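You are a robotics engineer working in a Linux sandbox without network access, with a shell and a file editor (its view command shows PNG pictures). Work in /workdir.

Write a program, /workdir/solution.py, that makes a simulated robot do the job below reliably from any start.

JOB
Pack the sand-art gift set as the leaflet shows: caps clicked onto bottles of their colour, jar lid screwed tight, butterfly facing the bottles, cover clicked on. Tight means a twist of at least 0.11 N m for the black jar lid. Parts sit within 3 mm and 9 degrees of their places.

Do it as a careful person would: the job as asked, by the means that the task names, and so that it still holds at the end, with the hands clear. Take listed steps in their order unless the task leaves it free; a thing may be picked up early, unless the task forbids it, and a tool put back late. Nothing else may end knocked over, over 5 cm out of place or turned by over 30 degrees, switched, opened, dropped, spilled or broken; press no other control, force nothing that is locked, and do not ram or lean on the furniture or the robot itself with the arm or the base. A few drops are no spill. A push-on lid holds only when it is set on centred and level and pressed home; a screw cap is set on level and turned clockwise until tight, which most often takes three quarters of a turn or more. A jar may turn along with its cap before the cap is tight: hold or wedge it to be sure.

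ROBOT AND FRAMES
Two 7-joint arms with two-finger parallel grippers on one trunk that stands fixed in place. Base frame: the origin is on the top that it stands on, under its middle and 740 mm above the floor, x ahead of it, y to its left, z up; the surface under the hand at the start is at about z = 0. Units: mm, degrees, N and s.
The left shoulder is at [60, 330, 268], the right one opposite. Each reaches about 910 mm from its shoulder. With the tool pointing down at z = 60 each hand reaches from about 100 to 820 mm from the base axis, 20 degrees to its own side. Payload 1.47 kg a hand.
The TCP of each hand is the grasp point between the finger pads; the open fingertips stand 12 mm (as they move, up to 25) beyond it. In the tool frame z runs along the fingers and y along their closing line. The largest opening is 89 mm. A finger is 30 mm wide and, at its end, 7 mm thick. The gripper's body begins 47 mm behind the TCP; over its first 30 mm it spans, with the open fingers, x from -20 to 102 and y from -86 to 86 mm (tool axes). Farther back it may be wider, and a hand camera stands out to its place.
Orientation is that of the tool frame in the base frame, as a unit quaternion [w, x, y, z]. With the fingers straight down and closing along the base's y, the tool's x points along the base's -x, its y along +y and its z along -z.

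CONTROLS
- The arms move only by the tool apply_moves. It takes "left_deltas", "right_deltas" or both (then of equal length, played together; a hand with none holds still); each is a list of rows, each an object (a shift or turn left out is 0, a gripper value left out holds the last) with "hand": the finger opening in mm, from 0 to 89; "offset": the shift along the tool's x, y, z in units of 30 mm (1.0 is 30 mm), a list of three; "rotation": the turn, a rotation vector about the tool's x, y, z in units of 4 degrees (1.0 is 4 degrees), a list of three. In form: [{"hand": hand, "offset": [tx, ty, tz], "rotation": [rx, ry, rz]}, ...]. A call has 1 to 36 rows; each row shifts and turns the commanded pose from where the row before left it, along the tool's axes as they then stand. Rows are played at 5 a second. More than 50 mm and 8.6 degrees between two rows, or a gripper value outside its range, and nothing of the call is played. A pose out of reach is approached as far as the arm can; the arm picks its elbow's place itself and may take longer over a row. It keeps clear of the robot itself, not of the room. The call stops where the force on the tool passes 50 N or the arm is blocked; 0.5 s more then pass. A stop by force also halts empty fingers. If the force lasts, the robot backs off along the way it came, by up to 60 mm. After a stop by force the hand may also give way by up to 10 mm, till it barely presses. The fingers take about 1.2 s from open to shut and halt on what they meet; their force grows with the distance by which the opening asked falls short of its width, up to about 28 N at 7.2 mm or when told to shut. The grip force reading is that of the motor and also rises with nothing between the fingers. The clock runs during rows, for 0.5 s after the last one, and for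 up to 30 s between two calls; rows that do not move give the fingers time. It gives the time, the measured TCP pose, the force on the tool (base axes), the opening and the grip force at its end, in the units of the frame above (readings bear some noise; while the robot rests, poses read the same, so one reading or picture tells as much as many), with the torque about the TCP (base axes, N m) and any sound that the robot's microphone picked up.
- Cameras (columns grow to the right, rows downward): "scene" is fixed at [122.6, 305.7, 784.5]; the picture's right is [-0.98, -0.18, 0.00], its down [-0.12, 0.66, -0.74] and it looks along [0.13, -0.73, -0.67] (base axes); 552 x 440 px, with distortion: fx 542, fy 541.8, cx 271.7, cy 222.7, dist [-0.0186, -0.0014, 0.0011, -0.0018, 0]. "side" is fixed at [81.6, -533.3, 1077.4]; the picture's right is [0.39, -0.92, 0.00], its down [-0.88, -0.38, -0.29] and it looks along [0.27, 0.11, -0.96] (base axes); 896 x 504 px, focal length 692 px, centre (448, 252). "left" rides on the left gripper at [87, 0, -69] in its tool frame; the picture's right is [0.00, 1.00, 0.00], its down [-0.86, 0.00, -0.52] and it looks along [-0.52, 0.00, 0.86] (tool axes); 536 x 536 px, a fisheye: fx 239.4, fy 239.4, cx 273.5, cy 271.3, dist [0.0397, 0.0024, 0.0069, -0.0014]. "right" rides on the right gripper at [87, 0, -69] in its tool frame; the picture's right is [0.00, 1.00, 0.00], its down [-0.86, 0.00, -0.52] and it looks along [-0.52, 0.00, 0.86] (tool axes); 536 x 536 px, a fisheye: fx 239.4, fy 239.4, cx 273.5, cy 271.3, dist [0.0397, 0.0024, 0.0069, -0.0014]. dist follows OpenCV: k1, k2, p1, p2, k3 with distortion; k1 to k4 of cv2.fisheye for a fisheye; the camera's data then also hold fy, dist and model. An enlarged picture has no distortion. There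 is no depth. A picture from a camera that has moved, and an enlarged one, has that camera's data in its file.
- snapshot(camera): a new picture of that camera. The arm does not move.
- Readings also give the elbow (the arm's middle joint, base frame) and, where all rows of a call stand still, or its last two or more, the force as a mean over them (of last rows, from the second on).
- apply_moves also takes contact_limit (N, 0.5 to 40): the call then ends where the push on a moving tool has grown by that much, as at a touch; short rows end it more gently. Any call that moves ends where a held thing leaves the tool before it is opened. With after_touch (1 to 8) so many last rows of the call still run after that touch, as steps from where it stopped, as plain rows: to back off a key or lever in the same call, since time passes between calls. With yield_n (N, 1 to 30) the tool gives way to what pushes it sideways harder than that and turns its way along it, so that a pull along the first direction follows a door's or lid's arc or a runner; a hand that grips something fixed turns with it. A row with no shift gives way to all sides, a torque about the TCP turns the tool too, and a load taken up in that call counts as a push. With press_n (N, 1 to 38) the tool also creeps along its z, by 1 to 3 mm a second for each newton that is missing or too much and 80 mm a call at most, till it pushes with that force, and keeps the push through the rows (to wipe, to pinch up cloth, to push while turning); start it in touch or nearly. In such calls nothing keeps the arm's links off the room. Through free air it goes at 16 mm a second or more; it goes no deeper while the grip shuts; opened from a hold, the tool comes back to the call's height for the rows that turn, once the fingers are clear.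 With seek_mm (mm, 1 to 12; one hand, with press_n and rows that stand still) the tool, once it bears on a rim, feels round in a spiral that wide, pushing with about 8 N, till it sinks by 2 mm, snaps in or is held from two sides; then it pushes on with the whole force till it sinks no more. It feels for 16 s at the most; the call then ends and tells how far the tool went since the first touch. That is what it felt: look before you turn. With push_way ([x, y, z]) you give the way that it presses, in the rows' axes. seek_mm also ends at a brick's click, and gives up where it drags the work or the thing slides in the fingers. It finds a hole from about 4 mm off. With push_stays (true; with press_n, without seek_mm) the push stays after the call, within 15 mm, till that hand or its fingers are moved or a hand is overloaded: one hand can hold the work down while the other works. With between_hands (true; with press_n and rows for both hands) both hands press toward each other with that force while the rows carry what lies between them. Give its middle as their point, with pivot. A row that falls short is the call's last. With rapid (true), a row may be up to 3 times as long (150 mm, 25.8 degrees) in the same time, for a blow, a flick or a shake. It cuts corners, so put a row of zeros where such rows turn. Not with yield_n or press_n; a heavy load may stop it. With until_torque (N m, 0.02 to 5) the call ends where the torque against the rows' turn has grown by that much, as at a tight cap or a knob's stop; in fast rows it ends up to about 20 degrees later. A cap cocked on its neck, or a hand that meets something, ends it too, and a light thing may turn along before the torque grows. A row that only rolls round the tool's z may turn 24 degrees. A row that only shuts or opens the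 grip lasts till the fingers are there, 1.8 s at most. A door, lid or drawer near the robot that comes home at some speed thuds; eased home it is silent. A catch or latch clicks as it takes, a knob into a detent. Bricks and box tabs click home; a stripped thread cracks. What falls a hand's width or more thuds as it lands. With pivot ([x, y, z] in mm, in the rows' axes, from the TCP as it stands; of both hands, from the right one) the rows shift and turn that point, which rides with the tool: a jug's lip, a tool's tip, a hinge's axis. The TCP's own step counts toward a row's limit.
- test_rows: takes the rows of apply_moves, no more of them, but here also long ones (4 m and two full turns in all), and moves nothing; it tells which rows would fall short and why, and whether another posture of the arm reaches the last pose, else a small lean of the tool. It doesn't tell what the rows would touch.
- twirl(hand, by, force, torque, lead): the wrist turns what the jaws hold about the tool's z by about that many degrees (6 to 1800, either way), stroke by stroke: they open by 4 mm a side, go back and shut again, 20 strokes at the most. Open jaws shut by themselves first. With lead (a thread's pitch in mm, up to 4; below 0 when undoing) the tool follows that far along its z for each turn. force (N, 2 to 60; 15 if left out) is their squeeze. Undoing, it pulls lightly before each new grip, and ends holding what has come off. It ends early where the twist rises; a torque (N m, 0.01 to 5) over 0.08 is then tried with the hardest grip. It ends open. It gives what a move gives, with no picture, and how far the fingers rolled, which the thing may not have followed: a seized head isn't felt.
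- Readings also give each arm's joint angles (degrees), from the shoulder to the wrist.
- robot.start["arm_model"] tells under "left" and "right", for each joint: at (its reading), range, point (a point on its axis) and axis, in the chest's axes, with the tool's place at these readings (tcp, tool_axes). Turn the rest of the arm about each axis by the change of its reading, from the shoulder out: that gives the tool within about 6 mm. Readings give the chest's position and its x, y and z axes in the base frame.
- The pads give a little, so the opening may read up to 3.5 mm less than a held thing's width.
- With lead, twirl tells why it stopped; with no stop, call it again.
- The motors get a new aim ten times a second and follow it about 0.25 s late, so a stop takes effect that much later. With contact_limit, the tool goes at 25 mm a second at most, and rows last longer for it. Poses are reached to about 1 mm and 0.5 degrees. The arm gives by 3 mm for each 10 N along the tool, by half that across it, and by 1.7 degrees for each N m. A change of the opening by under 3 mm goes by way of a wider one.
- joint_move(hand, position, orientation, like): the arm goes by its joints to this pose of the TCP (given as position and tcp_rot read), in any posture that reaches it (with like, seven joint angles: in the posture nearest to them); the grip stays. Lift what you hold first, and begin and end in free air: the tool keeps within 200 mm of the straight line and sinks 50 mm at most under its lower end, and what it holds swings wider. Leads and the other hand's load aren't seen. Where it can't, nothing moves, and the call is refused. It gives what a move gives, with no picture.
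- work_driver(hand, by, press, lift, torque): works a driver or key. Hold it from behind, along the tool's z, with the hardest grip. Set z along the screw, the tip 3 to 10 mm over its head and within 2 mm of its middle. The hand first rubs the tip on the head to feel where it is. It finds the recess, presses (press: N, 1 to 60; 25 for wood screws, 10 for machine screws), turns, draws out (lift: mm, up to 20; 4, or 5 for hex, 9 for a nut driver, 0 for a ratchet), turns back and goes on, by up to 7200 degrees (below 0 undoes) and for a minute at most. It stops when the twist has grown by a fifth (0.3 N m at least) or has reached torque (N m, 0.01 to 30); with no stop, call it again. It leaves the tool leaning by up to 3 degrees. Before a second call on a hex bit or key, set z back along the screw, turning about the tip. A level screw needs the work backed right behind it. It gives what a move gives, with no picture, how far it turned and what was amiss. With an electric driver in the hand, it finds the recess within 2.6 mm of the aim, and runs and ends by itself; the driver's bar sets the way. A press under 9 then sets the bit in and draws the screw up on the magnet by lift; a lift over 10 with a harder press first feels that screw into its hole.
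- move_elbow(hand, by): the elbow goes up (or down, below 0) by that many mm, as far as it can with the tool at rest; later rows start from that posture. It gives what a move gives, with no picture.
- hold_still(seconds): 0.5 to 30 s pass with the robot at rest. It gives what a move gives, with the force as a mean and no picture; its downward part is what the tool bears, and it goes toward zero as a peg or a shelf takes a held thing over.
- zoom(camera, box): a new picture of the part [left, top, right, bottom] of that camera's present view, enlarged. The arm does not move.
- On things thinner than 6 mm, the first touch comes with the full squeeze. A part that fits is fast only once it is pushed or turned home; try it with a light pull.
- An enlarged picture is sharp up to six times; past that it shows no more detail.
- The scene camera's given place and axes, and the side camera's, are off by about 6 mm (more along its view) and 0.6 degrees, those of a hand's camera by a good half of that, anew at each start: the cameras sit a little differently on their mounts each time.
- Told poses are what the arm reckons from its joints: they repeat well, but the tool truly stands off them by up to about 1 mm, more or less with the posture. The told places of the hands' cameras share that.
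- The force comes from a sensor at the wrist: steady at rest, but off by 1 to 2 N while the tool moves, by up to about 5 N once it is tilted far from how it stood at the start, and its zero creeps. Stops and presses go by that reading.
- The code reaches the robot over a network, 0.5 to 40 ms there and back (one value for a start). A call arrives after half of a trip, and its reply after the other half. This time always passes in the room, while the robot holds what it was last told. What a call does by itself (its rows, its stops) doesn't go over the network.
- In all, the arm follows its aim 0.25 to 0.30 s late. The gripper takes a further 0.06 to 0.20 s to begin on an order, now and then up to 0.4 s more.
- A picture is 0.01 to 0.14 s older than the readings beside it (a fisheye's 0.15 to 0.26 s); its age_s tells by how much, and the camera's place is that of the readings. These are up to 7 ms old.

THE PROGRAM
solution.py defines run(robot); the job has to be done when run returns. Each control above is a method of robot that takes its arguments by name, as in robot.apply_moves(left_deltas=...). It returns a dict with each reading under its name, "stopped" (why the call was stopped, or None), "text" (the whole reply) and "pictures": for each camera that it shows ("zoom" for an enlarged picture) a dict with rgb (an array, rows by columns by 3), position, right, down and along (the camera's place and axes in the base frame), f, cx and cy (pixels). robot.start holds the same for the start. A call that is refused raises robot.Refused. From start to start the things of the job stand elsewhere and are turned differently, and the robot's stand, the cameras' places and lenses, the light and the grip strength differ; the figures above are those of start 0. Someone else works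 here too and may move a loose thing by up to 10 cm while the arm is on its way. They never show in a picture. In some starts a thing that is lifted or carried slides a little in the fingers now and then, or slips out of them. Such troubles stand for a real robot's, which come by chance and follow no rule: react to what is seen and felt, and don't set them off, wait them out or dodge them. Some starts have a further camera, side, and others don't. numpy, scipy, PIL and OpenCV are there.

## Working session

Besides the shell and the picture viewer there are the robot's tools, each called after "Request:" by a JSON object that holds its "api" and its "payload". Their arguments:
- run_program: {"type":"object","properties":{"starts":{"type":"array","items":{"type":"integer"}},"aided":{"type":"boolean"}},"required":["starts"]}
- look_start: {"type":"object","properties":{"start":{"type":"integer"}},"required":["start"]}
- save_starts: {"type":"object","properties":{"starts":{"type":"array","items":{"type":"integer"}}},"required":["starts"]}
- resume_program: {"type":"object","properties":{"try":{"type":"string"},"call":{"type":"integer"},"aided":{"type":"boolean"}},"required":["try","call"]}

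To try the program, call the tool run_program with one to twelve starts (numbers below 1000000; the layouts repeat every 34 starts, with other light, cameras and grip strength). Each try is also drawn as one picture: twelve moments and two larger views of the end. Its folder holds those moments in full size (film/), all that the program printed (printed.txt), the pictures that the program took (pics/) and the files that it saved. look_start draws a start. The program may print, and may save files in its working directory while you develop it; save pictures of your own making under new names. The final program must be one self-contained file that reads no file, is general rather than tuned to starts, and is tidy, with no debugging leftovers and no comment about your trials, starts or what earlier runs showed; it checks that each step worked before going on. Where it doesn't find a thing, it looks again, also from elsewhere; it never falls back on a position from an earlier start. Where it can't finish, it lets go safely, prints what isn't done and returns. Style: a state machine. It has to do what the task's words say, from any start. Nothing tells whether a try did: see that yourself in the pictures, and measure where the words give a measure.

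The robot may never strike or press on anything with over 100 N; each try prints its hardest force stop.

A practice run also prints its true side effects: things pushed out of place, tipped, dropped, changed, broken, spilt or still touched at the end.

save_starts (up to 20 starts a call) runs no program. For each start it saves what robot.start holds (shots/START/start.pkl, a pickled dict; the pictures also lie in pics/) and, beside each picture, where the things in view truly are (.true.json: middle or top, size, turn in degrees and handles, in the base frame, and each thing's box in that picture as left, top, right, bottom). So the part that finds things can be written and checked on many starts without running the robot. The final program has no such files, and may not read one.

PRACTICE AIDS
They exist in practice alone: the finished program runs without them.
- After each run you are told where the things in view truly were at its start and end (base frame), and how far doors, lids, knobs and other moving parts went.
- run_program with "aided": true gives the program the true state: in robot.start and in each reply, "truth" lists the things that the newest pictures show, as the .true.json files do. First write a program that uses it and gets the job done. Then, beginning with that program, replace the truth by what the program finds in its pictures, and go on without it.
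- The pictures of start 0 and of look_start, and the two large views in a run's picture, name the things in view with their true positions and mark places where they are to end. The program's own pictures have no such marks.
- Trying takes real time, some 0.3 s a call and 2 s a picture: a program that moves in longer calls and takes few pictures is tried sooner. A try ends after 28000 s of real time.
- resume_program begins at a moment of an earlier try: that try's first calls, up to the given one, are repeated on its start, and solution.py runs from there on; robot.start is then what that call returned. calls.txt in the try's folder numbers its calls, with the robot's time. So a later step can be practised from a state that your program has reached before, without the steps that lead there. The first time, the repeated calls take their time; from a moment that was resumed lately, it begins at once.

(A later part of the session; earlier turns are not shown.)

Request:
{"api": "run_program", "payload": {"starts": [286,276,300,283,284,304,285,299,275,272,282,281], "aided": true}}

```text
start 286: the program ran to its end; ended at 1143 s after 836 calls; force stops 0; side effects: none; picture: runs/041_start286/film.png
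truly, at the start (base frame, mm): red sand bottle middle [358.0, -390.0, 39.0], turned 83.0 degrees; yellow sand bottle middle [398.0, -449.0, 39.0], turned 12.0 degrees; green sand bottle middle [124.0, -516.0, 27.0], turned 108.0 degrees; blue sand bottle middle [124.0, -460.0, 14.0], turned -93.0 degrees; pink sand bottle middle [263.0, -376.0, 39.0], turned 175.0 degrees; glitter jar middle [213.0, -310.0, 33.0], turned 136.0 degrees; orange funnel middle [148.0, -133.0, 22.0], turned -137.0 degrees; stick tube middle [263.0, 104.0, 46.0], turned -9.0 degrees; teal brush middle [221.0, -225.0, 47.0], turned -90.0 degrees; butterfly card pack middle [221.0, 45.0, 51.0], turned -90.0 degrees; red nozzle cap middle [399.0, -385.0, 25.0], turned 7.0 degrees; yellow nozzle cap middle [205.0, -117.0, 25.0], turned 96.0 degrees; green nozzle cap middle [247.0, -177.0, 25.0], turned 38.0 degrees; blue nozzle cap middle [140.0, -274.0, 13.0], turned -70.0 degrees; pink nozzle cap middle [398.0, -524.0, 25.0], turned 8.0 degrees; black jar lid middle [281.0, -500.0, 18.0], turned -90.0 degrees
truly, at the end (base frame, mm): red sand bottle middle [387.0, -137.0, 45.0], turned 180.0 degrees; yellow sand bottle middle [387.0, -175.0, 45.0], turned 124.0 degrees; green sand bottle middle [387.0, -212.0, 45.0], turned 155.0 degrees; blue sand bottle middle [386.0, -251.0, 45.0], turned -161.0 degrees; pink sand bottle middle [386.0, -290.0, 45.0], turned -106.0 degrees; glitter jar middle [213.0, -310.0, 33.0], turned 136.0 degrees; orange funnel middle [148.0, -133.0, 22.0], turned -137.0 degrees; stick tube middle [263.0, 104.0, 46.0], turned -9.0 degrees; teal brush middle [221.0, -225.0, 47.0], turned -90.0 degrees; butterfly card pack middle [221.0, 45.0, 51.0], turned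 -90.0 degrees; red nozzle cap middle [387.0, -137.0, 75.0], turned 84.0 degrees; yellow nozzle cap middle [387.0, -175.0, 75.0], turned 60.0 degrees; green nozzle cap middle [387.0, -212.0, 75.0], turned 12.0 degrees; blue nozzle cap middle [140.0, -274.0, 13.0], turned -70.0 degrees; pink nozzle cap middle [398.0, -524.0, 25.0], turned 8.0 degrees; black jar lid middle [281.0, -500.0, 18.0], turned -90.0 degrees
APPROACH, red bottle: no longer there
APPROACH, blue cap: the arm does not get there
APPROACH, blue cap: the arm does not get there
APPROACH, blue cap: the arm does not get there
APPROACH, blue cap: the arm does not get there
APPROACH, blue cap: the arm does not get there
APPROACH, blue cap: the arm does not get there
APPROACH, blue cap: the arm does not get there
APPROACH, blue cap: no free way for the arm
Not done: blue cap, pink cap, jar, lid, funnel, tube, brush, card, cover

start 276: the program ran to its end; ended at 1213 s after 915 calls; force stops 0; side effects: none; picture: runs/041_start276/film.png
truly, at the start (base frame, mm): red sand bottle middle [324.0, -500.0, 39.0], turned 83.0 degrees; yellow sand bottle middle [156.0, -468.0, 14.0], turned 83.0 degrees; green sand bottle middle [172.0, -304.0, 14.0], turned 96.0 degrees; blue sand bottle middle [295.0, -372.0, 39.0], turned 17.0 degrees; pink sand bottle middle [424.0, -346.0, 39.0], turned 1.0 degrees; glitter jar middle [537.0, -467.0, 21.0], turned -135.0 degrees; orange funnel middle [225.0, -141.0, 34.0], turned 2.0 degrees; stick tube middle [176.0, -236.0, 34.0], turned 120.0 degrees; teal brush middle [271.0, -225.0, 47.0], turned -90.0 degrees; butterfly card pack middle [271.0, 45.0, 51.0], turned -90.0 degrees; red nozzle cap middle [532.0, -526.0, 17.0], turned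 78.0 degrees; yellow nozzle cap middle [407.0, -443.0, 25.0], turned 44.0 degrees; green nozzle cap middle [286.0, -293.0, 25.0], turned -170.0 degrees; blue nozzle cap middle [218.0, -374.0, 25.0], turned -113.0 degrees; pink nozzle cap middle [358.0, -409.0, 25.0], turned 151.0 degrees; black jar lid middle [273.0, -435.0, 18.0], turned -109.0 degrees
truly, at the end (base frame, mm): red sand bottle middle [438.0, -137.0, 45.0], turned -6.0 degrees; yellow sand bottle middle [437.0, -175.0, 45.0], turned -49.0 degrees; green sand bottle middle [437.0, -213.0, 45.0], turned -26.0 degrees; blue sand bottle middle [438.0, -250.0, 45.0], turned 76.0 degrees; pink sand bottle middle [437.0, -289.0, 45.0], turned 138.0 degrees; glitter jar middle [378.0, -142.0, 39.0], turned -104.0 degrees; orange funnel middle [378.0, -203.0, 42.0], turned 15.0 degrees; stick tube middle [377.0, -252.0, 52.0], turned 155.0 degrees; teal brush middle [377.0, -291.0, 53.0], turned -40.0 degrees; butterfly card pack middle [473.0, -213.0, 57.0], turned -90.0 degrees; red nozzle cap middle [438.0, -137.0, 75.0], turned -37.0 degrees; yellow nozzle cap middle [437.0, -175.0, 75.0], turned 106.0 degrees; green nozzle cap middle [437.0, -213.0, 75.0], turned -52.0 degrees; blue nozzle cap middle [438.0, -250.0, 75.0], turned -16.0 degrees; pink nozzle cap middle [437.0, -289.0, 75.0], turned -124.0 degrees; black jar lid middle [378.0, -142.0, 58.0], turned 106.0 degrees
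CARRY, red cap: the arm was stopped on its way
The gift set is packed.

start 300: the program ran to its end; ended at 1236 s after 968 calls; force stops 0; side effects: none; picture: runs/041_start300/film.png
truly, at the start (base frame, mm): red sand bottle middle [313.0, -450.0, 39.0], turned -85.0 degrees; yellow sand bottle middle [163.0, -339.0, 14.0], turned 90.0 degrees; green sand bottle middle [426.0, -523.0, 39.0], turned 105.0 degrees; blue sand bottle middle [488.0, -509.0, 39.0], turned 132.0 degrees; pink sand bottle middle [540.0, -469.0, 27.0], turned 132.0 degrees; glitter jar middle [316.0, -396.0, 33.0], turned 77.0 degrees; orange funnel middle [293.0, -292.0, 34.0], turned -3.0 degrees; stick tube middle [306.0, 0.0, 46.0], turned 163.0 degrees; teal brush middle [271.0, -225.0, 47.0], turned -90.0 degrees; butterfly card pack middle [271.0, 45.0, 51.0], turned -90.0 degrees; red nozzle cap middle [467.0, -431.0, 25.0], turned -130.0 degrees; yellow nozzle cap middle [186.0, -58.0, 11.0], turned -92.0 degrees; green nozzle cap middle [387.0, -368.0, 25.0], turned -64.0 degrees; blue nozzle cap middle [168.0, -265.0, 9.0], turned 103.0 degrees; pink nozzle cap middle [162.0, -391.0, 13.0], turned -98.0 degrees; black jar lid middle [383.0, -446.0, 18.0], turned 64.0 degrees
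truly, at the end (base frame, mm): red sand bottle middle [437.0, -136.0, 45.0], turned -85.0 degrees; yellow sand bottle middle [436.0, -174.0, 45.0], turned 140.0 degrees; green sand bottle middle [437.0, -212.0, 45.0], turned -55.0 degrees; blue sand bottle middle [437.0, -250.0, 45.0], turned 162.0 degrees; pink sand bottle middle [438.0, -289.0, 45.0], turned 128.0 degrees; glitter jar middle [378.0, -142.0, 39.0], turned 92.0 degrees; orange funnel middle [376.0, -203.0, 42.0], turned 34.0 degrees; stick tube middle [377.0, -250.0, 52.0], turned -117.0 degrees; teal brush middle [377.0, -291.0, 53.0], turned -50.0 degrees; butterfly card pack middle [473.0, -212.0, 57.0], turned -90.0 degrees; red nozzle cap middle [437.0, -136.0, 75.0], turned 24.0 degrees; yellow nozzle cap middle [436.0, -174.0, 75.0], turned -91.0 degrees; green nozzle cap middle [437.0, -212.0, 75.0], turned 33.0 degrees; blue nozzle cap middle [437.0, -250.0, 75.0], turned 167.0 degrees; pink nozzle cap middle [438.0, -289.0, 75.0], turned 18.0 degrees; black jar lid middle [378.0, -142.0, 58.0], turned -98.0 degrees
The yellow bottle has slid in the fingers.
SET_DOWN, yellow bottle: something is in the way
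The gift set is packed.

start 283: the program ran to its end; ended at 1374 s after 964 calls; force stops 0; side effects: none; picture: runs/041_start283/film.png
truly, at the start (base frame, mm): red sand bottle middle [381.0, -466.0, 39.0], turned -142.0 degrees; yellow sand bottle middle [397.0, -528.0, 39.0], turned 110.0 degrees; green sand bottle middle [235.0, -131.0, 39.0], turned -50.0 degrees; blue sand bottle middle [251.0, -303.0, 39.0], turned 73.0 degrees; pink sand bottle middle [564.0, -528.0, 14.0], turned 91.0 degrees; glitter jar middle [182.0, -343.0, 21.0], turned 53.0 degrees; orange funnel middle [176.0, -166.0, 22.0], turned 84.0 degrees; stick tube middle [380.0, -418.0, 46.0], turned -85.0 degrees; teal brush middle [271.0, -225.0, 47.0], turned -90.0 degrees; butterfly card pack middle [271.0, 45.0, 51.0], turned -90.0 degrees; red nozzle cap middle [485.0, -363.0, 25.0], turned 90.0 degrees; yellow nozzle cap middle [190.0, -219.0, 13.0], turned 91.0 degrees; green nozzle cap middle [284.0, -193.0, 25.0], turned -176.0 degrees; blue nozzle cap middle [186.0, -540.0, 11.0], turned 115.0 degrees; pink nozzle cap middle [306.0, -376.0, 25.0], turned 48.0 degrees; black jar lid middle [200.0, -410.0, 16.0], turned 147.0 degrees
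truly, at the end (base frame, mm): red sand bottle middle [437.0, -136.0, 45.0], turned -161.0 degrees; yellow sand bottle middle [437.0, -174.0, 45.0], turned -64.0 degrees; green sand bottle middle [437.0, -212.0, 45.0], turned 45.0 degrees; blue sand bottle middle [437.0, -251.0, 45.0], turned 154.0 degrees; pink sand bottle middle [437.0, -289.0, 45.0], turned -117.0 degrees; glitter jar middle [377.0, -142.0, 39.0], turned 30.0 degrees; orange funnel middle [377.0, -203.0, 42.0], turned 84.0 degrees; stick tube middle [377.0, -251.0, 52.0], turned 53.0 degrees; teal brush middle [376.0, -291.0, 53.0], turned -33.0 degrees; butterfly card pack middle [473.0, -211.0, 57.0], turned -91.0 degrees; red nozzle cap middle [437.0, -136.0, 75.0], turned -115.0 degrees; yellow nozzle cap middle [437.0, -174.0, 75.0], turned 175.0 degrees; green nozzle cap middle [437.0, -212.0, 75.0], turned -175.0 degrees; blue nozzle cap middle [437.0, -251.0, 75.0], turned -133.0 degrees; pink nozzle cap middle [437.0, -289.0, 75.0], turned 126.0 degrees; black jar lid middle [377.0, -142.0, 58.0], turned 30.0 degrees
APPROACH, blue cap: no free way for the arm
APPROACH, blue cap: no free way for the arm
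The gift set is packed.

start 284: the program ran to its end; ended at 1412 s after 794 calls; force stops 0; side effects: gift green cap on the floor; picture: runs/041_start284/film.png
truly, at the start (base frame, mm): red sand bottle middle [217.0, -266.0, 39.0], turned -125.0 degrees; yellow sand bottle middle [570.0, -576.0, 27.0], turned -36.0 degrees; green sand bottle middle [210.0, -518.0, 39.0], turned -105.0 degrees; blue sand bottle middle [316.0, -546.0, 39.0], turned 173.0 degrees; pink sand bottle middle [155.0, -622.0, 14.0], turned 94.0 degrees; glitter jar middle [463.0, -473.0, 33.0], turned 101.0 degrees; orange funnel middle [166.0, -90.0, 22.0], turned -64.0 degrees; stick tube middle [312.0, -437.0, 46.0], turned 5.0 degrees; teal brush middle [271.0, -325.0, 47.0], turned -90.0 degrees; butterfly card pack middle [271.0, -55.0, 51.0], turned -90.0 degrees; red nozzle cap middle [252.0, -431.0, 25.0], turned 147.0 degrees; yellow nozzle cap middle [311.0, -234.0, 25.0], turned 174.0 degrees; green nozzle cap middle [175.0, -423.0, 11.0], turned 95.0 degrees; blue nozzle cap middle [180.0, -564.0, 13.0], turned 176.0 degrees; pink nozzle cap middle [423.0, -610.0, 25.0], turned 80.0 degrees; black jar lid middle [331.0, -600.0, 18.0], turned -90.0 degrees
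truly, at the end (base frame, mm): red sand bottle middle [437.0, -237.0, 45.0], turned -155.0 degrees; yellow sand bottle middle [437.0, -275.0, 45.0], turned -146.0 degrees; green sand bottle middle [437.0, -312.0, 45.0], turned -131.0 degrees; blue sand bottle middle [437.0, -351.0, 45.0], turned -79.0 degrees; pink sand bottle middle [436.0, -388.0, 45.0], turned 73.0 degrees; glitter jar middle [463.0, -473.0, 33.0], turned 101.0 degrees; orange funnel middle [166.0, -90.0, 22.0], turned -64.0 degrees; stick tube middle [312.0, -437.0, 46.0], turned 5.0 degrees; teal brush middle [271.0, -325.0, 47.0], turned -90.0 degrees; butterfly card pack middle [271.0, -55.0, 51.0], turned -90.0 degrees; red nozzle cap middle [437.0, -237.0, 75.0], turned 112.0 degrees; yellow nozzle cap middle [437.0, -275.0, 75.0], turned -105.0 degrees; green nozzle cap middle [-1185.0, -249.0, -729.0], turned -14.0 degrees; blue nozzle cap middle [180.0, -564.0, 13.0], turned 176.0 degrees; pink nozzle cap middle [423.0, -610.0, 25.0], turned 80.0 degrees; black jar lid middle [331.0, -600.0, 18.0], turned -90.0 degrees
CARRY, yellow bottle: no free way for the arm
CARRY, green cap: the arm was stopped on its way
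CARRY, green cap: the arm was stopped on its way
PLAN, green cap: no way to take it
PLAN, green cap: no way to take it
PLAN, green cap: no way to take it
PLAN, green cap: no way to take it
INSPECT, green cap: not where it was seen
PLAN, green cap: no way to take it
Not done: green cap, blue cap, pink cap, jar, lid, funnel, tube, brush, card, cover

start 304: the program ran to its end; ended at 1191 s after 890 calls; force stops 0; side effects: none; picture: runs/041_start304/film.png
truly, at the start (base frame, mm): red sand bottle middle [478.0, -482.0, 39.0], turned 86.0 degrees; yellow sand bottle middle [545.0, -524.0, 14.0], turned 97.0 degrees; green sand bottle middle [353.0, -499.0, 39.0], turned -107.0 degrees; blue sand bottle middle [299.0, -433.0, 39.0], turned 42.0 degrees; pink sand bottle middle [404.0, -373.0, 39.0], turned 154.0 degrees; glitter jar middle [411.0, -484.0, 33.0], turned -65.0 degrees; orange funnel middle [289.0, -133.0, 34.0], turned -97.0 degrees; stick tube middle [185.0, -329.0, 34.0], turned 116.0 degrees; teal brush middle [271.0, -225.0, 47.0], turned -90.0 degrees; butterfly card pack middle [271.0, 45.0, 51.0], turned -90.0 degrees; red nozzle cap middle [305.0, -513.0, 25.0], turned 120.0 degrees; yellow nozzle cap middle [187.0, -401.0, 13.0], turned 107.0 degrees; green nozzle cap middle [169.0, -203.0, 9.0], turned 18.0 degrees; blue nozzle cap middle [220.0, -266.0, 25.0], turned -21.0 degrees; pink nozzle cap middle [220.0, -514.0, 25.0], turned 22.0 degrees; black jar lid middle [247.0, -328.0, 18.0], turned 41.0 degrees
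truly, at the end (base frame, mm): red sand bottle middle [435.0, -136.0, 45.0], turned -6.0 degrees; yellow sand bottle middle [436.0, -174.0, 45.0], turned -29.0 degrees; green sand bottle middle [436.0, -213.0, 45.0], turned -67.0 degrees; blue sand bottle middle [436.0, -249.0, 45.0], turned 126.0 degrees; pink sand bottle middle [436.0, -288.0, 45.0], turned -134.0 degrees; glitter jar middle [377.0, -142.0, 39.0], turned 157.0 degrees; orange funnel middle [376.0, -203.0, 42.0], turned -94.0 degrees; stick tube middle [376.0, -251.0, 52.0], turned 58.0 degrees; teal brush middle [375.0, -290.0, 53.0], turned -29.0 degrees; butterfly card pack middle [472.0, -213.0, 57.0], turned -90.0 degrees; red nozzle cap middle [435.0, -136.0, 75.0], turned 140.0 degrees; yellow nozzle cap middle [436.0, -174.0, 75.0], turned -139.0 degrees; green nozzle cap middle [436.0, -213.0, 75.0], turned -106.0 degrees; blue nozzle cap middle [436.0, -249.0, 75.0], turned 44.0 degrees; pink nozzle cap middle [436.0, -288.0, 75.0], turned 63.0 degrees; black jar lid middle [377.0, -142.0, 58.0], turned -105.0 degrees
APPROACH, blue bottle: no longer there
The gift set is packed.

start 285: the program ran to its end; ended at 980 s after 778 calls; force stops 0; side effects: none; picture: runs/041_start285/film.png
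truly, at the start (base frame, mm): red sand bottle middle [223.0, -314.0, 39.0], turned -26.0 degrees; yellow sand bottle middle [234.0, -450.0, 39.0], turned -131.0 degrees; green sand bottle middle [365.0, -504.0, 39.0], turned 167.0 degrees; blue sand bottle middle [446.0, -475.0, 39.0], turned -5.0 degrees; pink sand bottle middle [315.0, -573.0, 39.0], turned 85.0 degrees; glitter jar middle [569.0, -588.0, 19.0], turned -89.0 degrees; orange funnel middle [298.0, -401.0, 34.0], turned 139.0 degrees; stick tube middle [210.0, -119.0, 46.0], turned -116.0 degrees; teal brush middle [271.0, -325.0, 47.0], turned -90.0 degrees; butterfly card pack middle [271.0, -55.0, 51.0], turned -90.0 degrees; red nozzle cap middle [489.0, -491.0, 25.0], turned 179.0 degrees; yellow nozzle cap middle [294.0, -217.0, 25.0], turned -101.0 degrees; green nozzle cap middle [209.0, -535.0, 25.0], turned 135.0 degrees; blue nozzle cap middle [181.0, -399.0, 13.0], turned -148.0 degrees; pink nozzle cap middle [175.0, -578.0, 13.0], turned 92.0 degrees; black jar lid middle [264.0, -550.0, 18.0], turned 82.0 degrees
truly, at the end (base frame, mm): red sand bottle middle [437.0, -236.0, 45.0], turned -61.0 degrees; yellow sand bottle middle [437.0, -275.0, 45.0], turned -172.0 degrees; green sand bottle middle [437.0, -313.0, 45.0], turned -99.0 degrees; blue sand bottle middle [437.0, -350.0, 45.0], turned 98.0 degrees; pink sand bottle middle [437.0, -389.0, 45.0], turned 36.0 degrees; glitter jar middle [377.0, -244.0, 39.0], turned 140.0 degrees; orange funnel middle [377.0, -304.0, 42.0], turned -174.0 degrees; stick tube middle [376.0, -351.0, 52.0], turned 123.0 degrees; teal brush middle [377.0, -391.0, 53.0], turned -157.0 degrees; butterfly card pack middle [474.0, -314.0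, 57.0], turned -90.0 degrees; red nozzle cap middle [437.0, -236.0, 75.0], turned -76.0 degrees; yellow nozzle cap middle [437.0, -275.0, 75.0], turned -98.0 degrees; green nozzle cap middle [437.0, -313.0, 75.0], turned -96.0 degrees; blue nozzle cap middle [437.0, -350.0, 75.0], turned -21.0 degrees; pink nozzle cap middle [437.0, -389.0, 75.0], turned 42.0 degrees; black jar lid middle [377.0, -244.0, 58.0], turned -116.0 degrees
The gift set is packed.

start 299: the program ran to its end; ended at 1032 s after 812 calls; force stops 0; side effects: none; picture: runs/041_start299/film.png
truly, at the start (base frame, mm): red sand bottle middle [383.0, -480.0, 39.0], turned -48.0 degrees; yellow sand bottle middle [382.0, -371.0, 39.0], turned -82.0 degrees; green sand bottle middle [186.0, -274.0, 27.0], turned 149.0 degrees; blue sand bottle middle [441.0, -498.0, 39.0], turned -65.0 degrees; pink sand bottle middle [276.0, -327.0, 39.0], turned 150.0 degrees; glitter jar middle [305.0, -434.0, 33.0], turned -91.0 degrees; orange funnel middle [221.0, -175.0, 34.0], turned 75.0 degrees; stick tube middle [196.0, -10.0, 34.0], turned 106.0 degrees; teal brush middle [271.0, -225.0, 47.0], turned -90.0 degrees; butterfly card pack middle [271.0, 45.0, 51.0], turned -90.0 degrees; red nozzle cap middle [501.0, -360.0, 25.0], turned -35.0 degrees; yellow nozzle cap middle [285.0, -280.0, 25.0], turned -5.0 degrees; green nozzle cap middle [171.0, -477.0, 9.0], turned -57.0 degrees; blue nozzle cap middle [275.0, -529.0, 25.0], turned 119.0 degrees; pink nozzle cap middle [547.0, -438.0, 13.0], turned 81.0 degrees; black jar lid middle [325.0, -512.0, 18.0], turned -173.0 degrees
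truly, at the end (base frame, mm): red sand bottle middle [437.0, -136.0, 45.0], turned -135.0 degrees; yellow sand bottle middle [436.0, -175.0, 45.0], turned 27.0 degrees; green sand bottle middle [437.0, -212.0, 45.0], turned -164.0 degrees; blue sand bottle middle [437.0, -251.0, 45.0], turned -78.0 degrees; pink sand bottle middle [437.0, -289.0, 45.0], turned -128.0 degrees; glitter jar middle [377.0, -141.0, 39.0], turned -57.0 degrees; orange funnel middle [377.0, -203.0, 42.0], turned 104.0 degrees; stick tube middle [376.0, -250.0, 52.0], turned 134.0 degrees; teal brush middle [376.0, -290.0, 53.0], turned -26.0 degrees; butterfly card pack middle [473.0, -212.0, 57.0], turned -90.0 degrees; red nozzle cap middle [437.0, -136.0, 75.0], turned 137.0 degrees; yellow nozzle cap middle [436.0, -175.0, 75.0], turned 112.0 degrees; green nozzle cap middle [437.0, -212.0, 75.0], turned -80.0 degrees; blue nozzle cap middle [437.0, -251.0, 75.0], turned 134.0 degrees; pink nozzle cap middle [437.0, -289.0, 75.0], turned -93.0 degrees; black jar lid middle [377.0, -141.0, 58.0], turned -119.0 degrees
The gift set is packed.

start 275: the program ran to its end; ended at 1260 s after 981 calls; force stops 0; side effects: none; picture: runs/041_start275/film.png
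truly, at the start (base frame, mm): red sand bottle middle [154.0, -175.0, 14.0], turned 89.0 degrees; yellow sand bottle middle [562.0, -450.0, 27.0], turned 51.0 degrees; green sand bottle middle [416.0, -305.0, 39.0], turned 73.0 degrees; blue sand bottle middle [270.0, -222.0, 39.0], turned 145.0 degrees; pink sand bottle middle [557.0, -401.0, 27.0], turned 91.0 degrees; glitter jar middle [345.0, -453.0, 33.0], turned 0.0 degrees; orange funnel middle [219.0, 68.0, 34.0], turned -103.0 degrees; stick tube middle [237.0, -381.0, 46.0], turned 66.0 degrees; teal brush middle [271.0, -175.0, 47.0], turned -90.0 degrees; butterfly card pack middle [271.0, 95.0, 51.0], turned -90.0 degrees; red nozzle cap middle [301.0, -277.0, 25.0], turned 30.0 degrees; yellow nozzle cap middle [276.0, -427.0, 25.0], turned 141.0 degrees; green nozzle cap middle [228.0, -64.0, 25.0], turned 151.0 degrees; blue nozzle cap middle [429.0, -382.0, 25.0], turned 173.0 degrees; pink nozzle cap middle [511.0, -340.0, 25.0], turned 90.0 degrees; black jar lid middle [197.0, -250.0, 14.0], turned 51.0 degrees
truly, at the end (base frame, mm): red sand bottle middle [436.0, -86.0, 45.0], turned 152.0 degrees; yellow sand bottle middle [437.0, -125.0, 45.0], turned -134.0 degrees; green sand bottle middle [437.0, -163.0, 45.0], turned -174.0 degrees; blue sand bottle middle [437.0, -200.0, 45.0], turned 157.0 degrees; pink sand bottle middle [437.0, -239.0, 45.0], turned -34.0 degrees; glitter jar middle [378.0, -92.0, 39.0], turned -124.0 degrees; orange funnel middle [376.0, -153.0, 42.0], turned -86.0 degrees; stick tube middle [376.0, -201.0, 52.0], turned 151.0 degrees; teal brush middle [377.0, -241.0, 53.0], turned -70.0 degrees; butterfly card pack middle [474.0, -162.0, 57.0], turned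 -90.0 degrees; red nozzle cap middle [436.0, -86.0, 75.0], turned 99.0 degrees; yellow nozzle cap middle [437.0, -125.0, 75.0], turned 15.0 degrees; green nozzle cap middle [437.0, -163.0, 75.0], turned 128.0 degrees; blue nozzle cap middle [437.0, -200.0, 75.0], turned -151.0 degrees; pink nozzle cap middle [437.0, -239.0, 75.0], turned -167.0 degrees; black jar lid middle [378.0, -92.0, 58.0], turned -46.0 degrees
APPROACH, yellow cap: the lid is no longer there
TAKE, lid: it slipped out of the fingers
CARRY, lid: no free way for the arm
CARRY, lid: no free way for the arm
CARRY, lid: no free way for the arm
SET_DOWN, lid: something is in the way
TAKE, card: it slipped out of the fingers
The gift set is packed.

start 272: the program ran to its end; ended at 1002 s after 778 calls; force stops 0; side effects: none; picture: runs/041_start272/film.png
truly, at the start (base frame, mm): red sand bottle middle [307.0, -698.0, 39.0], turned -164.0 degrees; yellow sand bottle middle [569.0, -690.0, 14.0], turned -97.0 degrees; green sand bottle middle [306.0, -376.0, 39.0], turned -150.0 degrees; blue sand bottle middle [240.0, -337.0, 39.0], turned 35.0 degrees; pink sand bottle middle [208.0, -686.0, 39.0], turned -4.0 degrees; glitter jar middle [369.0, -585.0, 33.0], turned -106.0 degrees; orange funnel middle [176.0, -535.0, 22.0], turned -72.0 degrees; stick tube middle [229.0, -112.0, 46.0], turned 115.0 degrees; teal brush middle [271.0, -425.0, 47.0], turned -90.0 degrees; butterfly card pack middle [271.0, -155.0, 51.0], turned -90.0 degrees; red nozzle cap middle [300.0, -581.0, 25.0], turned -47.0 degrees; yellow nozzle cap middle [452.0, -719.0, 25.0], turned -42.0 degrees; green nozzle cap middle [445.0, -547.0, 25.0], turned -18.0 degrees; blue nozzle cap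 middle [162.0, -421.0, 13.0], turned 27.0 degrees; pink nozzle cap middle [286.0, -489.0, 25.0], turned -115.0 degrees; black jar lid middle [379.0, -693.0, 18.0], turned 24.0 degrees
truly, at the end (base frame, mm): red sand bottle middle [437.0, -337.0, 45.0], turned -167.0 degrees; yellow sand bottle middle [436.0, -376.0, 45.0], turned -4.0 degrees; green sand bottle middle [437.0, -414.0, 45.0], turned -172.0 degrees; blue sand bottle middle [437.0, -452.0, 45.0], turned 126.0 degrees; pink sand bottle middle [437.0, -489.0, 45.0], turned -123.0 degrees; glitter jar middle [378.0, -344.0, 39.0], turned -32.0 degrees; orange funnel middle [376.0, -402.0, 42.0], turned -115.0 degrees; stick tube middle [376.0, -451.0, 52.0], turned 23.0 degrees; teal brush middle [376.0, -490.0, 53.0], turned -137.0 degrees; butterfly card pack middle [473.0, -414.0, 57.0], turned -90.0 degrees; red nozzle cap middle [437.0, -337.0, 75.0], turned -74.0 degrees; yellow nozzle cap middle [436.0, -376.0, 75.0], turned 152.0 degrees; green nozzle cap middle [437.0, -414.0, 75.0], turned -14.0 degrees; blue nozzle cap middle [437.0, -452.0, 75.0], turned -25.0 degrees; pink nozzle cap middle [437.0, -489.0, 75.0], turned 166.0 degrees; black jar lid middle [378.0, -344.0, 58.0], turned 32.0 degrees
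The gift set is packed.

start 282: the program ran to its end; ended at 983 s after 777 calls; force stops 0; side effects: none; picture: runs/041_start282/film.png
truly, at the start (base frame, mm): red sand bottle middle [557.0, -513.0, 14.0], turned 91.0 degrees; yellow sand bottle middle [554.0, -444.0, 27.0], turned 70.0 degrees; green sand bottle middle [421.0, -408.0, 39.0], turned -95.0 degrees; blue sand bottle middle [360.0, -422.0, 39.0], turned 142.0 degrees; pink sand bottle middle [270.0, -440.0, 39.0], turned -64.0 degrees; glitter jar middle [447.0, -517.0, 33.0], turned 25.0 degrees; orange funnel middle [184.0, -173.0, 14.0], turned 55.0 degrees; stick tube middle [176.0, -3.0, 34.0], turned -60.0 degrees; teal brush middle [271.0, -225.0, 47.0], turned -90.0 degrees; butterfly card pack middle [271.0, 45.0, 51.0], turned -90.0 degrees; red nozzle cap middle [227.0, -494.0, 25.0], turned -177.0 degrees; yellow nozzle cap middle [279.0, -302.0, 25.0], turned 140.0 degrees; green nozzle cap middle [190.0, -431.0, 13.0], turned 24.0 degrees; blue nozzle cap middle [184.0, -240.0, 13.0], turned 166.0 degrees; pink nozzle cap middle [182.0, -287.0, 13.0], turned 48.0 degrees; black jar lid middle [432.0, -353.0, 18.0], turned -87.0 degrees
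truly, at the end (base frame, mm): red sand bottle middle [437.0, -137.0, 45.0], turned -165.0 degrees; yellow sand bottle middle [437.0, -174.0, 45.0], turned 41.0 degrees; green sand bottle middle [437.0, -212.0, 45.0], turned 26.0 degrees; blue sand bottle middle [437.0, -250.0, 45.0], turned -135.0 degrees; pink sand bottle middle [437.0, -288.0, 45.0], turned 23.0 degrees; glitter jar middle [378.0, -141.0, 39.0], turned -77.0 degrees; orange funnel middle [376.0, -202.0, 42.0], turned 105.0 degrees; stick tube middle [377.0, -251.0, 52.0], turned -52.0 degrees; teal brush middle [376.0, -291.0, 53.0], turned -52.0 degrees; butterfly card pack middle [473.0, -213.0, 57.0], turned -90.0 degrees; red nozzle cap middle [437.0, -137.0, 75.0], turned -163.0 degrees; yellow nozzle cap middle [437.0, -174.0, 75.0], turned 51.0 degrees; green nozzle cap middle [437.0, -212.0, 75.0], turned 143.0 degrees; blue nozzle cap middle [437.0, -250.0, 75.0], turned -132.0 degrees; pink nozzle cap middle [437.0, -288.0, 75.0], turned 128.0 degrees; black jar lid middle [378.0, -141.0, 58.0], turned -152.0 degrees
The gift set is packed.

start 281: the program ran to its end; ended at 1153 s after 879 calls; force stops 0; side effects: none; picture: runs/041_start281/film.png
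truly, at the start (base frame, mm): red sand bottle middle [302.0, -88.0, 39.0], turned 170.0 degrees; yellow sand bottle middle [550.0, -453.0, 27.0], turned -28.0 degrees; green sand bottle middle [261.0, -314.0, 39.0], turned -166.0 degrees; blue sand bottle middle [487.0, -332.0, 39.0], turned 16.0 degrees; pink sand bottle middle [312.0, -344.0, 39.0], turned -107.0 degrees; glitter jar middle [167.0, -336.0, 21.0], turned -60.0 degrees; orange funnel middle [397.0, -358.0, 34.0], turned 39.0 degrees; stick tube middle [172.0, 72.0, 9.0], turned 89.0 degrees; teal brush middle [271.0, -175.0, 47.0], turned -90.0 degrees; butterfly card pack middle [271.0, 95.0, 51.0], turned -90.0 degrees; red nozzle cap middle [176.0, -440.0, 13.0], turned -2.0 degrees; yellow nozzle cap middle [212.0, -402.0, 25.0], turned 9.0 degrees; green nozzle cap middle [166.0, -181.0, 13.0], turned 179.0 degrees; blue nozzle cap middle [176.0, -141.0, 13.0], turned -56.0 degrees; pink nozzle cap middle [188.0, -481.0, 13.0], turned 107.0 degrees; black jar lid middle [296.0, -467.0, 18.0], turned -57.0 degrees
truly, at the end (base frame, mm): red sand bottle middle [436.0, -86.0, 45.0], turned -161.0 degrees; yellow sand bottle middle [437.0, -124.0, 45.0], turned 173.0 degrees; green sand bottle middle [436.0, -162.0, 45.0], turned 100.0 degrees; blue sand bottle middle [437.0, -201.0, 45.0], turned 127.0 degrees; pink sand bottle middle [438.0, -237.0, 45.0], turned -12.0 degrees; glitter jar middle [376.0, -92.0, 39.0], turned -108.0 degrees; orange funnel middle [378.0, -152.0, 42.0], turned 112.0 degrees; stick tube middle [376.0, -201.0, 52.0], turned 153.0 degrees; teal brush middle [376.0, -241.0, 53.0], turned -29.0 degrees; butterfly card pack middle [473.0, -162.0, 57.0], turned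 -90.0 degrees; red nozzle cap middle [436.0, -86.0, 75.0], turned 71.0 degrees; yellow nozzle cap middle [437.0, -124.0, 75.0], turned 102.0 degrees; green nozzle cap middle [436.0, -162.0, 75.0], turned -121.0 degrees; blue nozzle cap middle [437.0, -201.0, 75.0], turned 158.0 degrees; pink nozzle cap middle [438.0, -237.0, 75.0], turned 108.0 degrees; black jar lid middle [376.0, -92.0, 58.0], turned 9.0 degrees
APPROACH, red bottle: no longer there
TAKE, cover: it slipped out of the fingers
The gift set is packed.
```

```bash
cd /workdir; cat /tmp/p3all.txt | grep -E "NO ROUTE|FAIL|route|Error" | cut -c1-170; echo; grep -n "green cap" runs/041_start284/log.txt | head -5; awk '/CHOOSE green cap|INSPECT green cap/{f=1} f' runs/041_start284/log.txt | cut -c1-260 | grep -v "^    [a-z]* *[a-z]* \[" | head -90
```

```text
   route carry yellow bottle: t0.2 len110 hops2 berth22 q6min25

13:    green cap [-235. -111.   16.] err[ 5.4 -0.9  5.1] tilt 24/90
31:  gone shares={'red cap': 0.9, 'yellow cap': 0.89, 'green cap': 0.71, 'funnel': 0.73, 'tube': 0.0, 'brush': 0.67, 'card': 0.93}
70:  gone shares={'green bottle': 0.92, 'blue bottle': 0.8, 'red cap': 0.63, 'green cap': 0.0, 'blue cap': 0.65, 'pink cap': 0.9, 'jar': 0.18, 'lid': 0.96, 'tube': 0.78, 'brush': 0.85}
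91:  gone shares={'blue bottle': 0.55, 'pink bottle': 0.85, 'red cap': 0.83, 'green cap': 0.62, 'blue cap': 0.9, 'lid': 0.96, 'tube': 0.5, 'brush': 0.82}
112:  gone shares={'pink bottle': 0.83, 'red cap': 0.0, 'green cap': 0.88, 'blue cap': 0.88, 'pink cap': 0.9, 'jar': 0.68, 'lid': 0.97, 'tube': 0.73}
[369 p73 t455 cpu56] INSPECT green cap
  inspect err[5.8 0.8 3.2] tilt 41/90 edges=0.49 paint=0.76
  settled err[5.8 0.8 3.2] tilt 41/90 
[376 p75 t462 cpu61] PLAN green cap
  plan move=c72 h22 w22 p10 t31/10 r10/16 lift40/40 open32 stage0[-165. -180.   12.] doubtful=None
[376 p75 t462 cpu62] APPROACH green cap
  refit err[6.9 1.3 3.2] tilt 41/90 edges=0.44 paint=0.72 shift=[ 1.09  0.48 -0.  ]
  gone shares={'blue cap': 0.86, 'tube': 0.0, 'brush': 0.0}
[382 p77 t472 cpu63] TAKE green cap
  grasp err[3.9 1.3 3.2] tilt 41/89 width=21.70 wanted=22 force=[ 0.6 -0.8 -1.9]
[388 p77 t480 cpu63] CARRY green cap
    !! joint_move stopped: stopped (right hand): the held thing left the tool; the commanded pose is now the measured one
>>> CARRY, green cap: the arm was stopped on its way
[392 p77 t488 cpu63] RECOVER green cap
[393 p77 t489 cpu63] SURVEY green cap
[417 p84 t518 cpu76] CHOOSE green cap
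[417 p84 t518 cpu76] INSPECT green cap
  inspect err[-0.4  0.   1. ] tilt 92/92 edges=0.94 paint=0.83
  settled err[-0.5  0.2  0.9] tilt 90/92 
[424 p86 t539 cpu78] PLAN green cap
  plan move=c139 h11 w22 p90 t0/65 r34/29 lift40/40 open32 stage25[-160. -225.   17.] doubtful=tube
  inspect tube err[-0.3  0.2  0.8] tilt 0/0 edges=0.78 paint=0.78
  settled tube err[-0.3  0.1  0.7] tilt 0/0 
  plan move=c139 h11 w22 p90 t0/65 r34/29 lift40/40 open32 stage25[-160. -225.   17.] doubtful=None
[430 p88 t548 cpu82] APPROACH green cap
  refit err[-0.9  0.5  0.9] tilt 90/92 edges=0.85 paint=0.90 shift=[-0.4   0.32 -0.  ]
  gone shares={'blue cap': 0.9, 'jar': 0.87, 'lid': 0.0, 'tube': 0.68, 'brush': 0.59}
[436 p90 t555 cpu82] TAKE green cap
  grasp err[0.1 0.5 0.9] tilt 90/92 width=22.00 wanted=22 force=[ 0.7 -0.6 -0.6]
[443 p90 t564 cpu82] CARRY green cap
    !! heard thud, thud, thud, thud in joint_move
    !! joint_move stopped: stopped (right hand): the held thing left the tool; the commanded pose is now the measured one
>>> CARRY, green cap: the arm was stopped on its way
[445 p90 t570 cpu82] RECOVER green cap
[446 p90 t571 cpu82] SURVEY green cap
[470 p97 t597 cpu92] CHOOSE green cap
[470 p97 t597 cpu92] INSPECT green cap
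  inspect err[1453.6  328.4  750.4] tilt 6/90 edges=0.55 paint=0.83
  settled err[1453.6  328.4  750.4] tilt 6/90 
[479 p99 t619 cpu95] PLAN green cap
  plan move=None doubtful=card
  inspect card err[ 0.1 -0.5  0.1] tilt 0/0 edges=0.64 paint=0.99
  settled card err[ 0.1 -0.5  0.1] tilt 0/0 
  plan move=None doubtful=cover
  inspect cover [411.1 -30.1  12.8] tilt 1 edges=0.75 paint=0.97
  settled cover [410.4 -29.4  12.7] tilt 0 
  plan move=None doubtful=None
>>> PLAN, green cap: no way to take it
[491 p103 t669 cpu146] RECOVER green cap
[492 p103 t686 cpu146] SURVEY green cap
    jar NOT FOUND
    jar NOT FOUND
[560 p124 t774 cpu178] CHOOSE green cap
[560 p124 t774 cpu178] INSPECT green cap
  inspect err[1428.7  329.4  739.5] tilt 93/90 edges=0.77 paint=0.86
  settled err[1427.9  329.8  740.3] tilt 90/90 
[569 p126 t795 cpu179] PLAN green cap
  plan move=None doubtful=card
  inspect card err[ 0.1 -0.5  0.1] tilt 0/0 edges=0.62 paint=0.99
  settled card err[-0.  -0.5  0.1] tilt 0/0 
  plan move=None doubtful=cover
  inspect cover [411.6 -37.7  13.2] tilt 5 edges=0.81 paint=0.98
  settled cover [410.6 -29.8  12.8] tilt 0 
  plan move=None doubtful=None
>>> PLAN, green cap: no way to take it
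[581 p130 t869 cpu271] RECOVER green cap
[582 p130 t897 cpu271] SURVEY green cap
[605 p137 t920 cpu280] CHOOSE green cap
[605 p137 t920 cpu280] INSPECT green cap
  inspect err[1435.1  328.3  745.5] tilt 4/90 edges=0.54 paint=0.84
  settled err[1435.1  328.3  745.5] tilt 4/90 
[614 p139 t942 cpu283] PLAN green cap
  plan move=None doubtful=card
  inspect card err[ 0.2 -0.8  0.4] tilt 0/0 edges=0.61 paint=0.99
  settled card err[ 0.1 -0.8  0.3] tilt 0/0 
  plan move=None doubtful=cover
  inspect cover [410.2 -30.2  13.4] tilt 0 edges=0.81 paint=0.97
  settled cover [410.4 -29.8  13. ] tilt 0 
  plan move=None doubtful=None
>>> PLAN, green cap: no way to take it
[627 p143 t978 cpu310] RECOVER green cap
[628 p143 t987 cpu310] SURVEY green cap
    jar NOT FOUND
[672 p157 t1047 cpu329] CHOOSE green cap
[672 p157 t1047 cpu329] INSPECT green cap
  inspect err[1450.3  328.6  739.3] tilt 95/90 edges=0.88 paint=0.86
  settled err[1449.5  329.5  740.4] tilt 90/90 
[681 p159 t1069 cpu330] PLAN green cap
  plan move=None doubtful=card
  inspect card err[ 0.  -0.6  0.1] tilt 0/0 edges=0.65 paint=0.99
```

```bash
cd /workdir && for s in 276 300 283 275 284; do echo == $s; grep -B7 -A3 -E "stopped on its way|no free way|in the way" runs/041_start$s/log.txt | cut -c1-300 | grep -v "^    [a-z]* *[a-z]* \[" | head -60; done | head -170
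```

```text
== 276
  refit err[-0.1 -0.9  1.1] tilt 35/35 edges=0.89 paint=0.89 shift=[-0.06 -0.23  0.01]
  gone shares={'yellow cap': 0.0, 'pink cap': 0.0, 'jar': 0.61}
[317 p67 t437 cpu84] TAKE red cap
  grasp err[0.9 0.1 1.1] tilt 35/36 width=7.20 wanted=6.50 force=[ 0.1 -0.5  1.5]
[324 p67 t446 cpu84] CARRY red cap
    !! heard thud in joint_move
    !! joint_move stopped: stopped (right hand): the held thing left the tool; the commanded pose is now the measured one
>>> CARRY, red cap: the arm was stopped on its way
[326 p67 t450 cpu84] RECOVER red cap
[327 p67 t451 cpu84] SURVEY red cap
== 300
  grasp err[ 0.9  0.3 -0.1] tilt 90/90 width=27.70 wanted=28 force=[ 1.5  0.9 -0.3]
[116 p29 t166 cpu34] CARRY yellow bottle
  in hand err[ 0.8  1.7 12.1] tilt 90/125 unmoved=0.41 share=0.86 paint=0.74 x=[-1.38  0.07  1.21 -0.   -8.95  0.  ]
>>> The yellow bottle has slid in the fingers.
[120 p30 t170 cpu35] CARRY yellow bottle
  in hand err[ 3.2  4.4 17.3] tilt 90/134 unmoved=1.00 share=0.96 paint=0.85 x=[-0.15 -0.04  0.14  0.    1.12 -0.01]
[123 p31 t173 cpu35] SET_DOWN yellow bottle
>>> SET_DOWN, yellow bottle: something is in the way
[126 p31 t177 cpu35] RECOVER yellow bottle
[127 p31 t178 cpu36] CARRY yellow bottle
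  in hand err[-5.5  0.7 14.9] tilt 90/134 unmoved=0.93 share=0.94 paint=0.84 x=[-0.47  0.    0.17 -0.    2.9   0.  ]
== 283
[398 p81 t520 cpu75] CHOOSE green cap
[398 p81 t520 cpu75] INSPECT blue cap
  inspect err[0.5 1.5 0.4] tilt 91/90 edges=0.79 paint=0.93
  settled err[0.2 1.3 0.2] tilt 90/90 
[406 p83 t532 cpu77] PLAN blue cap
  plan move=c509 h142 w14 p95 t18/5 r349/9 lift40/40 open22 stage90[  39. -206.   23.] doubtful=None
[406 p83 t532 cpu124] APPROACH blue cap
>>> APPROACH, blue cap: no free way for the arm
[407 p83 t563 cpu126] RECOVER blue cap
[408 p83 t566 cpu126] SURVEY blue cap
--
[431 p90 t593 cpu135] CHOOSE blue cap
[431 p90 t593 cpu135] INSPECT blue cap
  inspect err[0.7 1.9 0.4] tilt 91/90 edges=0.89 paint=0.93
  settled err[0.6 1.8 0.3] tilt 90/90 
[440 p92 t614 cpu136] PLAN blue cap
  plan move=c526 h120 w15 p100 t18/18 r361/9 lift40/40 open23 stage90[-171. -146.   23.] doubtful=None
[440 p92 t614 cpu174] APPROACH blue cap
>>> APPROACH, blue cap: no free way for the arm
[441 p92 t645 cpu176] RECOVER blue cap
[442 p92 t648 cpu176] SURVEY blue cap
== 275
  plan move=c647 h118 w39 p15 t15/15 r479/10 lift40/40 open47 stage0[ -90. -195.   12.] doubtful=None
[628 p129 t797 cpu116] APPROACH lid
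  refit err[-0.6  0.   0.1] tilt 0/0 edges=0.95 paint=0.86 shift=[ 0.11  0.03 -0.03]
  gone shares={'tube': 0.68, 'brush': 0.0}
[639 p131 t820 cpu118] TAKE lid
  grasp err[ 0.4 -1.   0.1] tilt 0/0 width=38.00 wanted=39.00 force=[-0.7 -0.7  0.1]
[646 p131 t829 cpu118] CARRY lid
>>> CARRY, lid: no free way for the arm
[646 p131 t829 cpu121] RECOVER lid
[647 p131 t832 cpu121] CARRY lid
>>> CARRY, lid: no free way for the arm
[647 p131 t832 cpu124] RECOVER lid
[648 p131 t835 cpu124] CARRY lid
>>> CARRY, lid: no free way for the arm
[648 p131 t835 cpu126] RECOVER lid
[649 p131 t838 cpu126] CARRY lid
  in hand err[ 0.1 -7.5  4. ] tilt 0/62 unmoved=0.44 share=0.77 paint=0.92 x=[ 0.6  -0.12 -3.82 -0.14 -1.39 -0.04]
[657 p132 t852 cpu128] SET_DOWN lid
>>> SET_DOWN, lid: something is in the way
[660 p132 t857 cpu128] RECOVER lid
[661 p132 t859 cpu128] CARRY lid
  in hand err[-6.5  3.8  0.2] tilt 0/64 unmoved=0.82 share=0.73 paint=0.80 x=[ 1.   -0.16 -1.23 -0.1  -4.22 -0.04]
== 284
  plan move=c45 h5 w28 p0 t0/0 r18/9 lift40/60 open38 seat doubtful=None
[91 p23 t122 cpu24] APPROACH yellow bottle
  refit err[-0.9  0.4  0.2] tilt 0/0 edges=0.89 paint=0.48 shift=[ 0.    0.03 -0.  ]
  gone shares={'pink cap': 0.9, 'jar': 0.9}
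[98 p25 t128 cpu25] TAKE yellow bottle
  grasp err[-0.9 -0.6  0.2] tilt 0/0 width=27.60 wanted=28 force=[-0.1 -0.2 -0.4]
[105 p25 t137 cpu25] CARRY yellow bottle
>>> CARRY, yellow bottle: no free way for the arm
[105 p25 t137 cpu27] RECOVER yellow bottle
[106 p25 t140 cpu27] CARRY yellow bottle
  in hand err[-0.3  0.5 -0.1] tilt 0/0 unmoved=0.85 share=0.85 paint=0.49 x=[-0.   -0.06  0.01  0.08  0.08 -0.  ]
--
[376 p75 t462 cpu62] APPROACH green cap
  refit err[6.9 1.3 3.2] tilt 41/90 edges=0.44 paint=0.72 shift=[ 1.09  0.48 -0.  ]
  gone shares={'blue cap': 0.86, 'tube': 0.0, 'brush': 0.0}
[382 p77 t472 cpu63] TAKE green cap
  grasp err[3.9 1.3 3.2] tilt 41/89 width=21.70 wanted=22 force=[ 0.6 -0.8 -1.9]
[388 p77 t480 cpu63] CARRY green cap
    !! joint_move stopped: stopped (right hand): the held thing left the tool; the commanded pose is now the measured one
>>> CARRY, green cap: the arm was stopped on its way
[392 p77 t488 cpu63] RECOVER green cap
[393 p77 t489 cpu63] SURVEY green cap
--
  refit err[-0.9  0.5  0.9] tilt 90/92 edges=0.85 paint=0.90 shift=[-0.4   0.32 -0.  ]
  gone shares={'blue cap': 0.9, 'jar': 0.87, 'lid': 0.0, 'tube': 0.68, 'brush': 0.59}
[436 p90 t555 cpu82] TAKE green cap
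  grasp err[0.1 0.5 0.9] tilt 90/92 width=22.00 wanted=22 force=[ 0.7 -0.6 -0.6]
[443 p90 t564 cpu82] CARRY green cap
    !! heard thud, thud, thud, thud in joint_move
    !! joint_move stopped: stopped (right hand): the held thing left the tool; the commanded pose is now the measured one
>>> CARRY, green cap: the arm was stopped on its way
[445 p90 t570 cpu82] RECOVER green cap
[446 p90 t571 cpu82] SURVEY green cap
```

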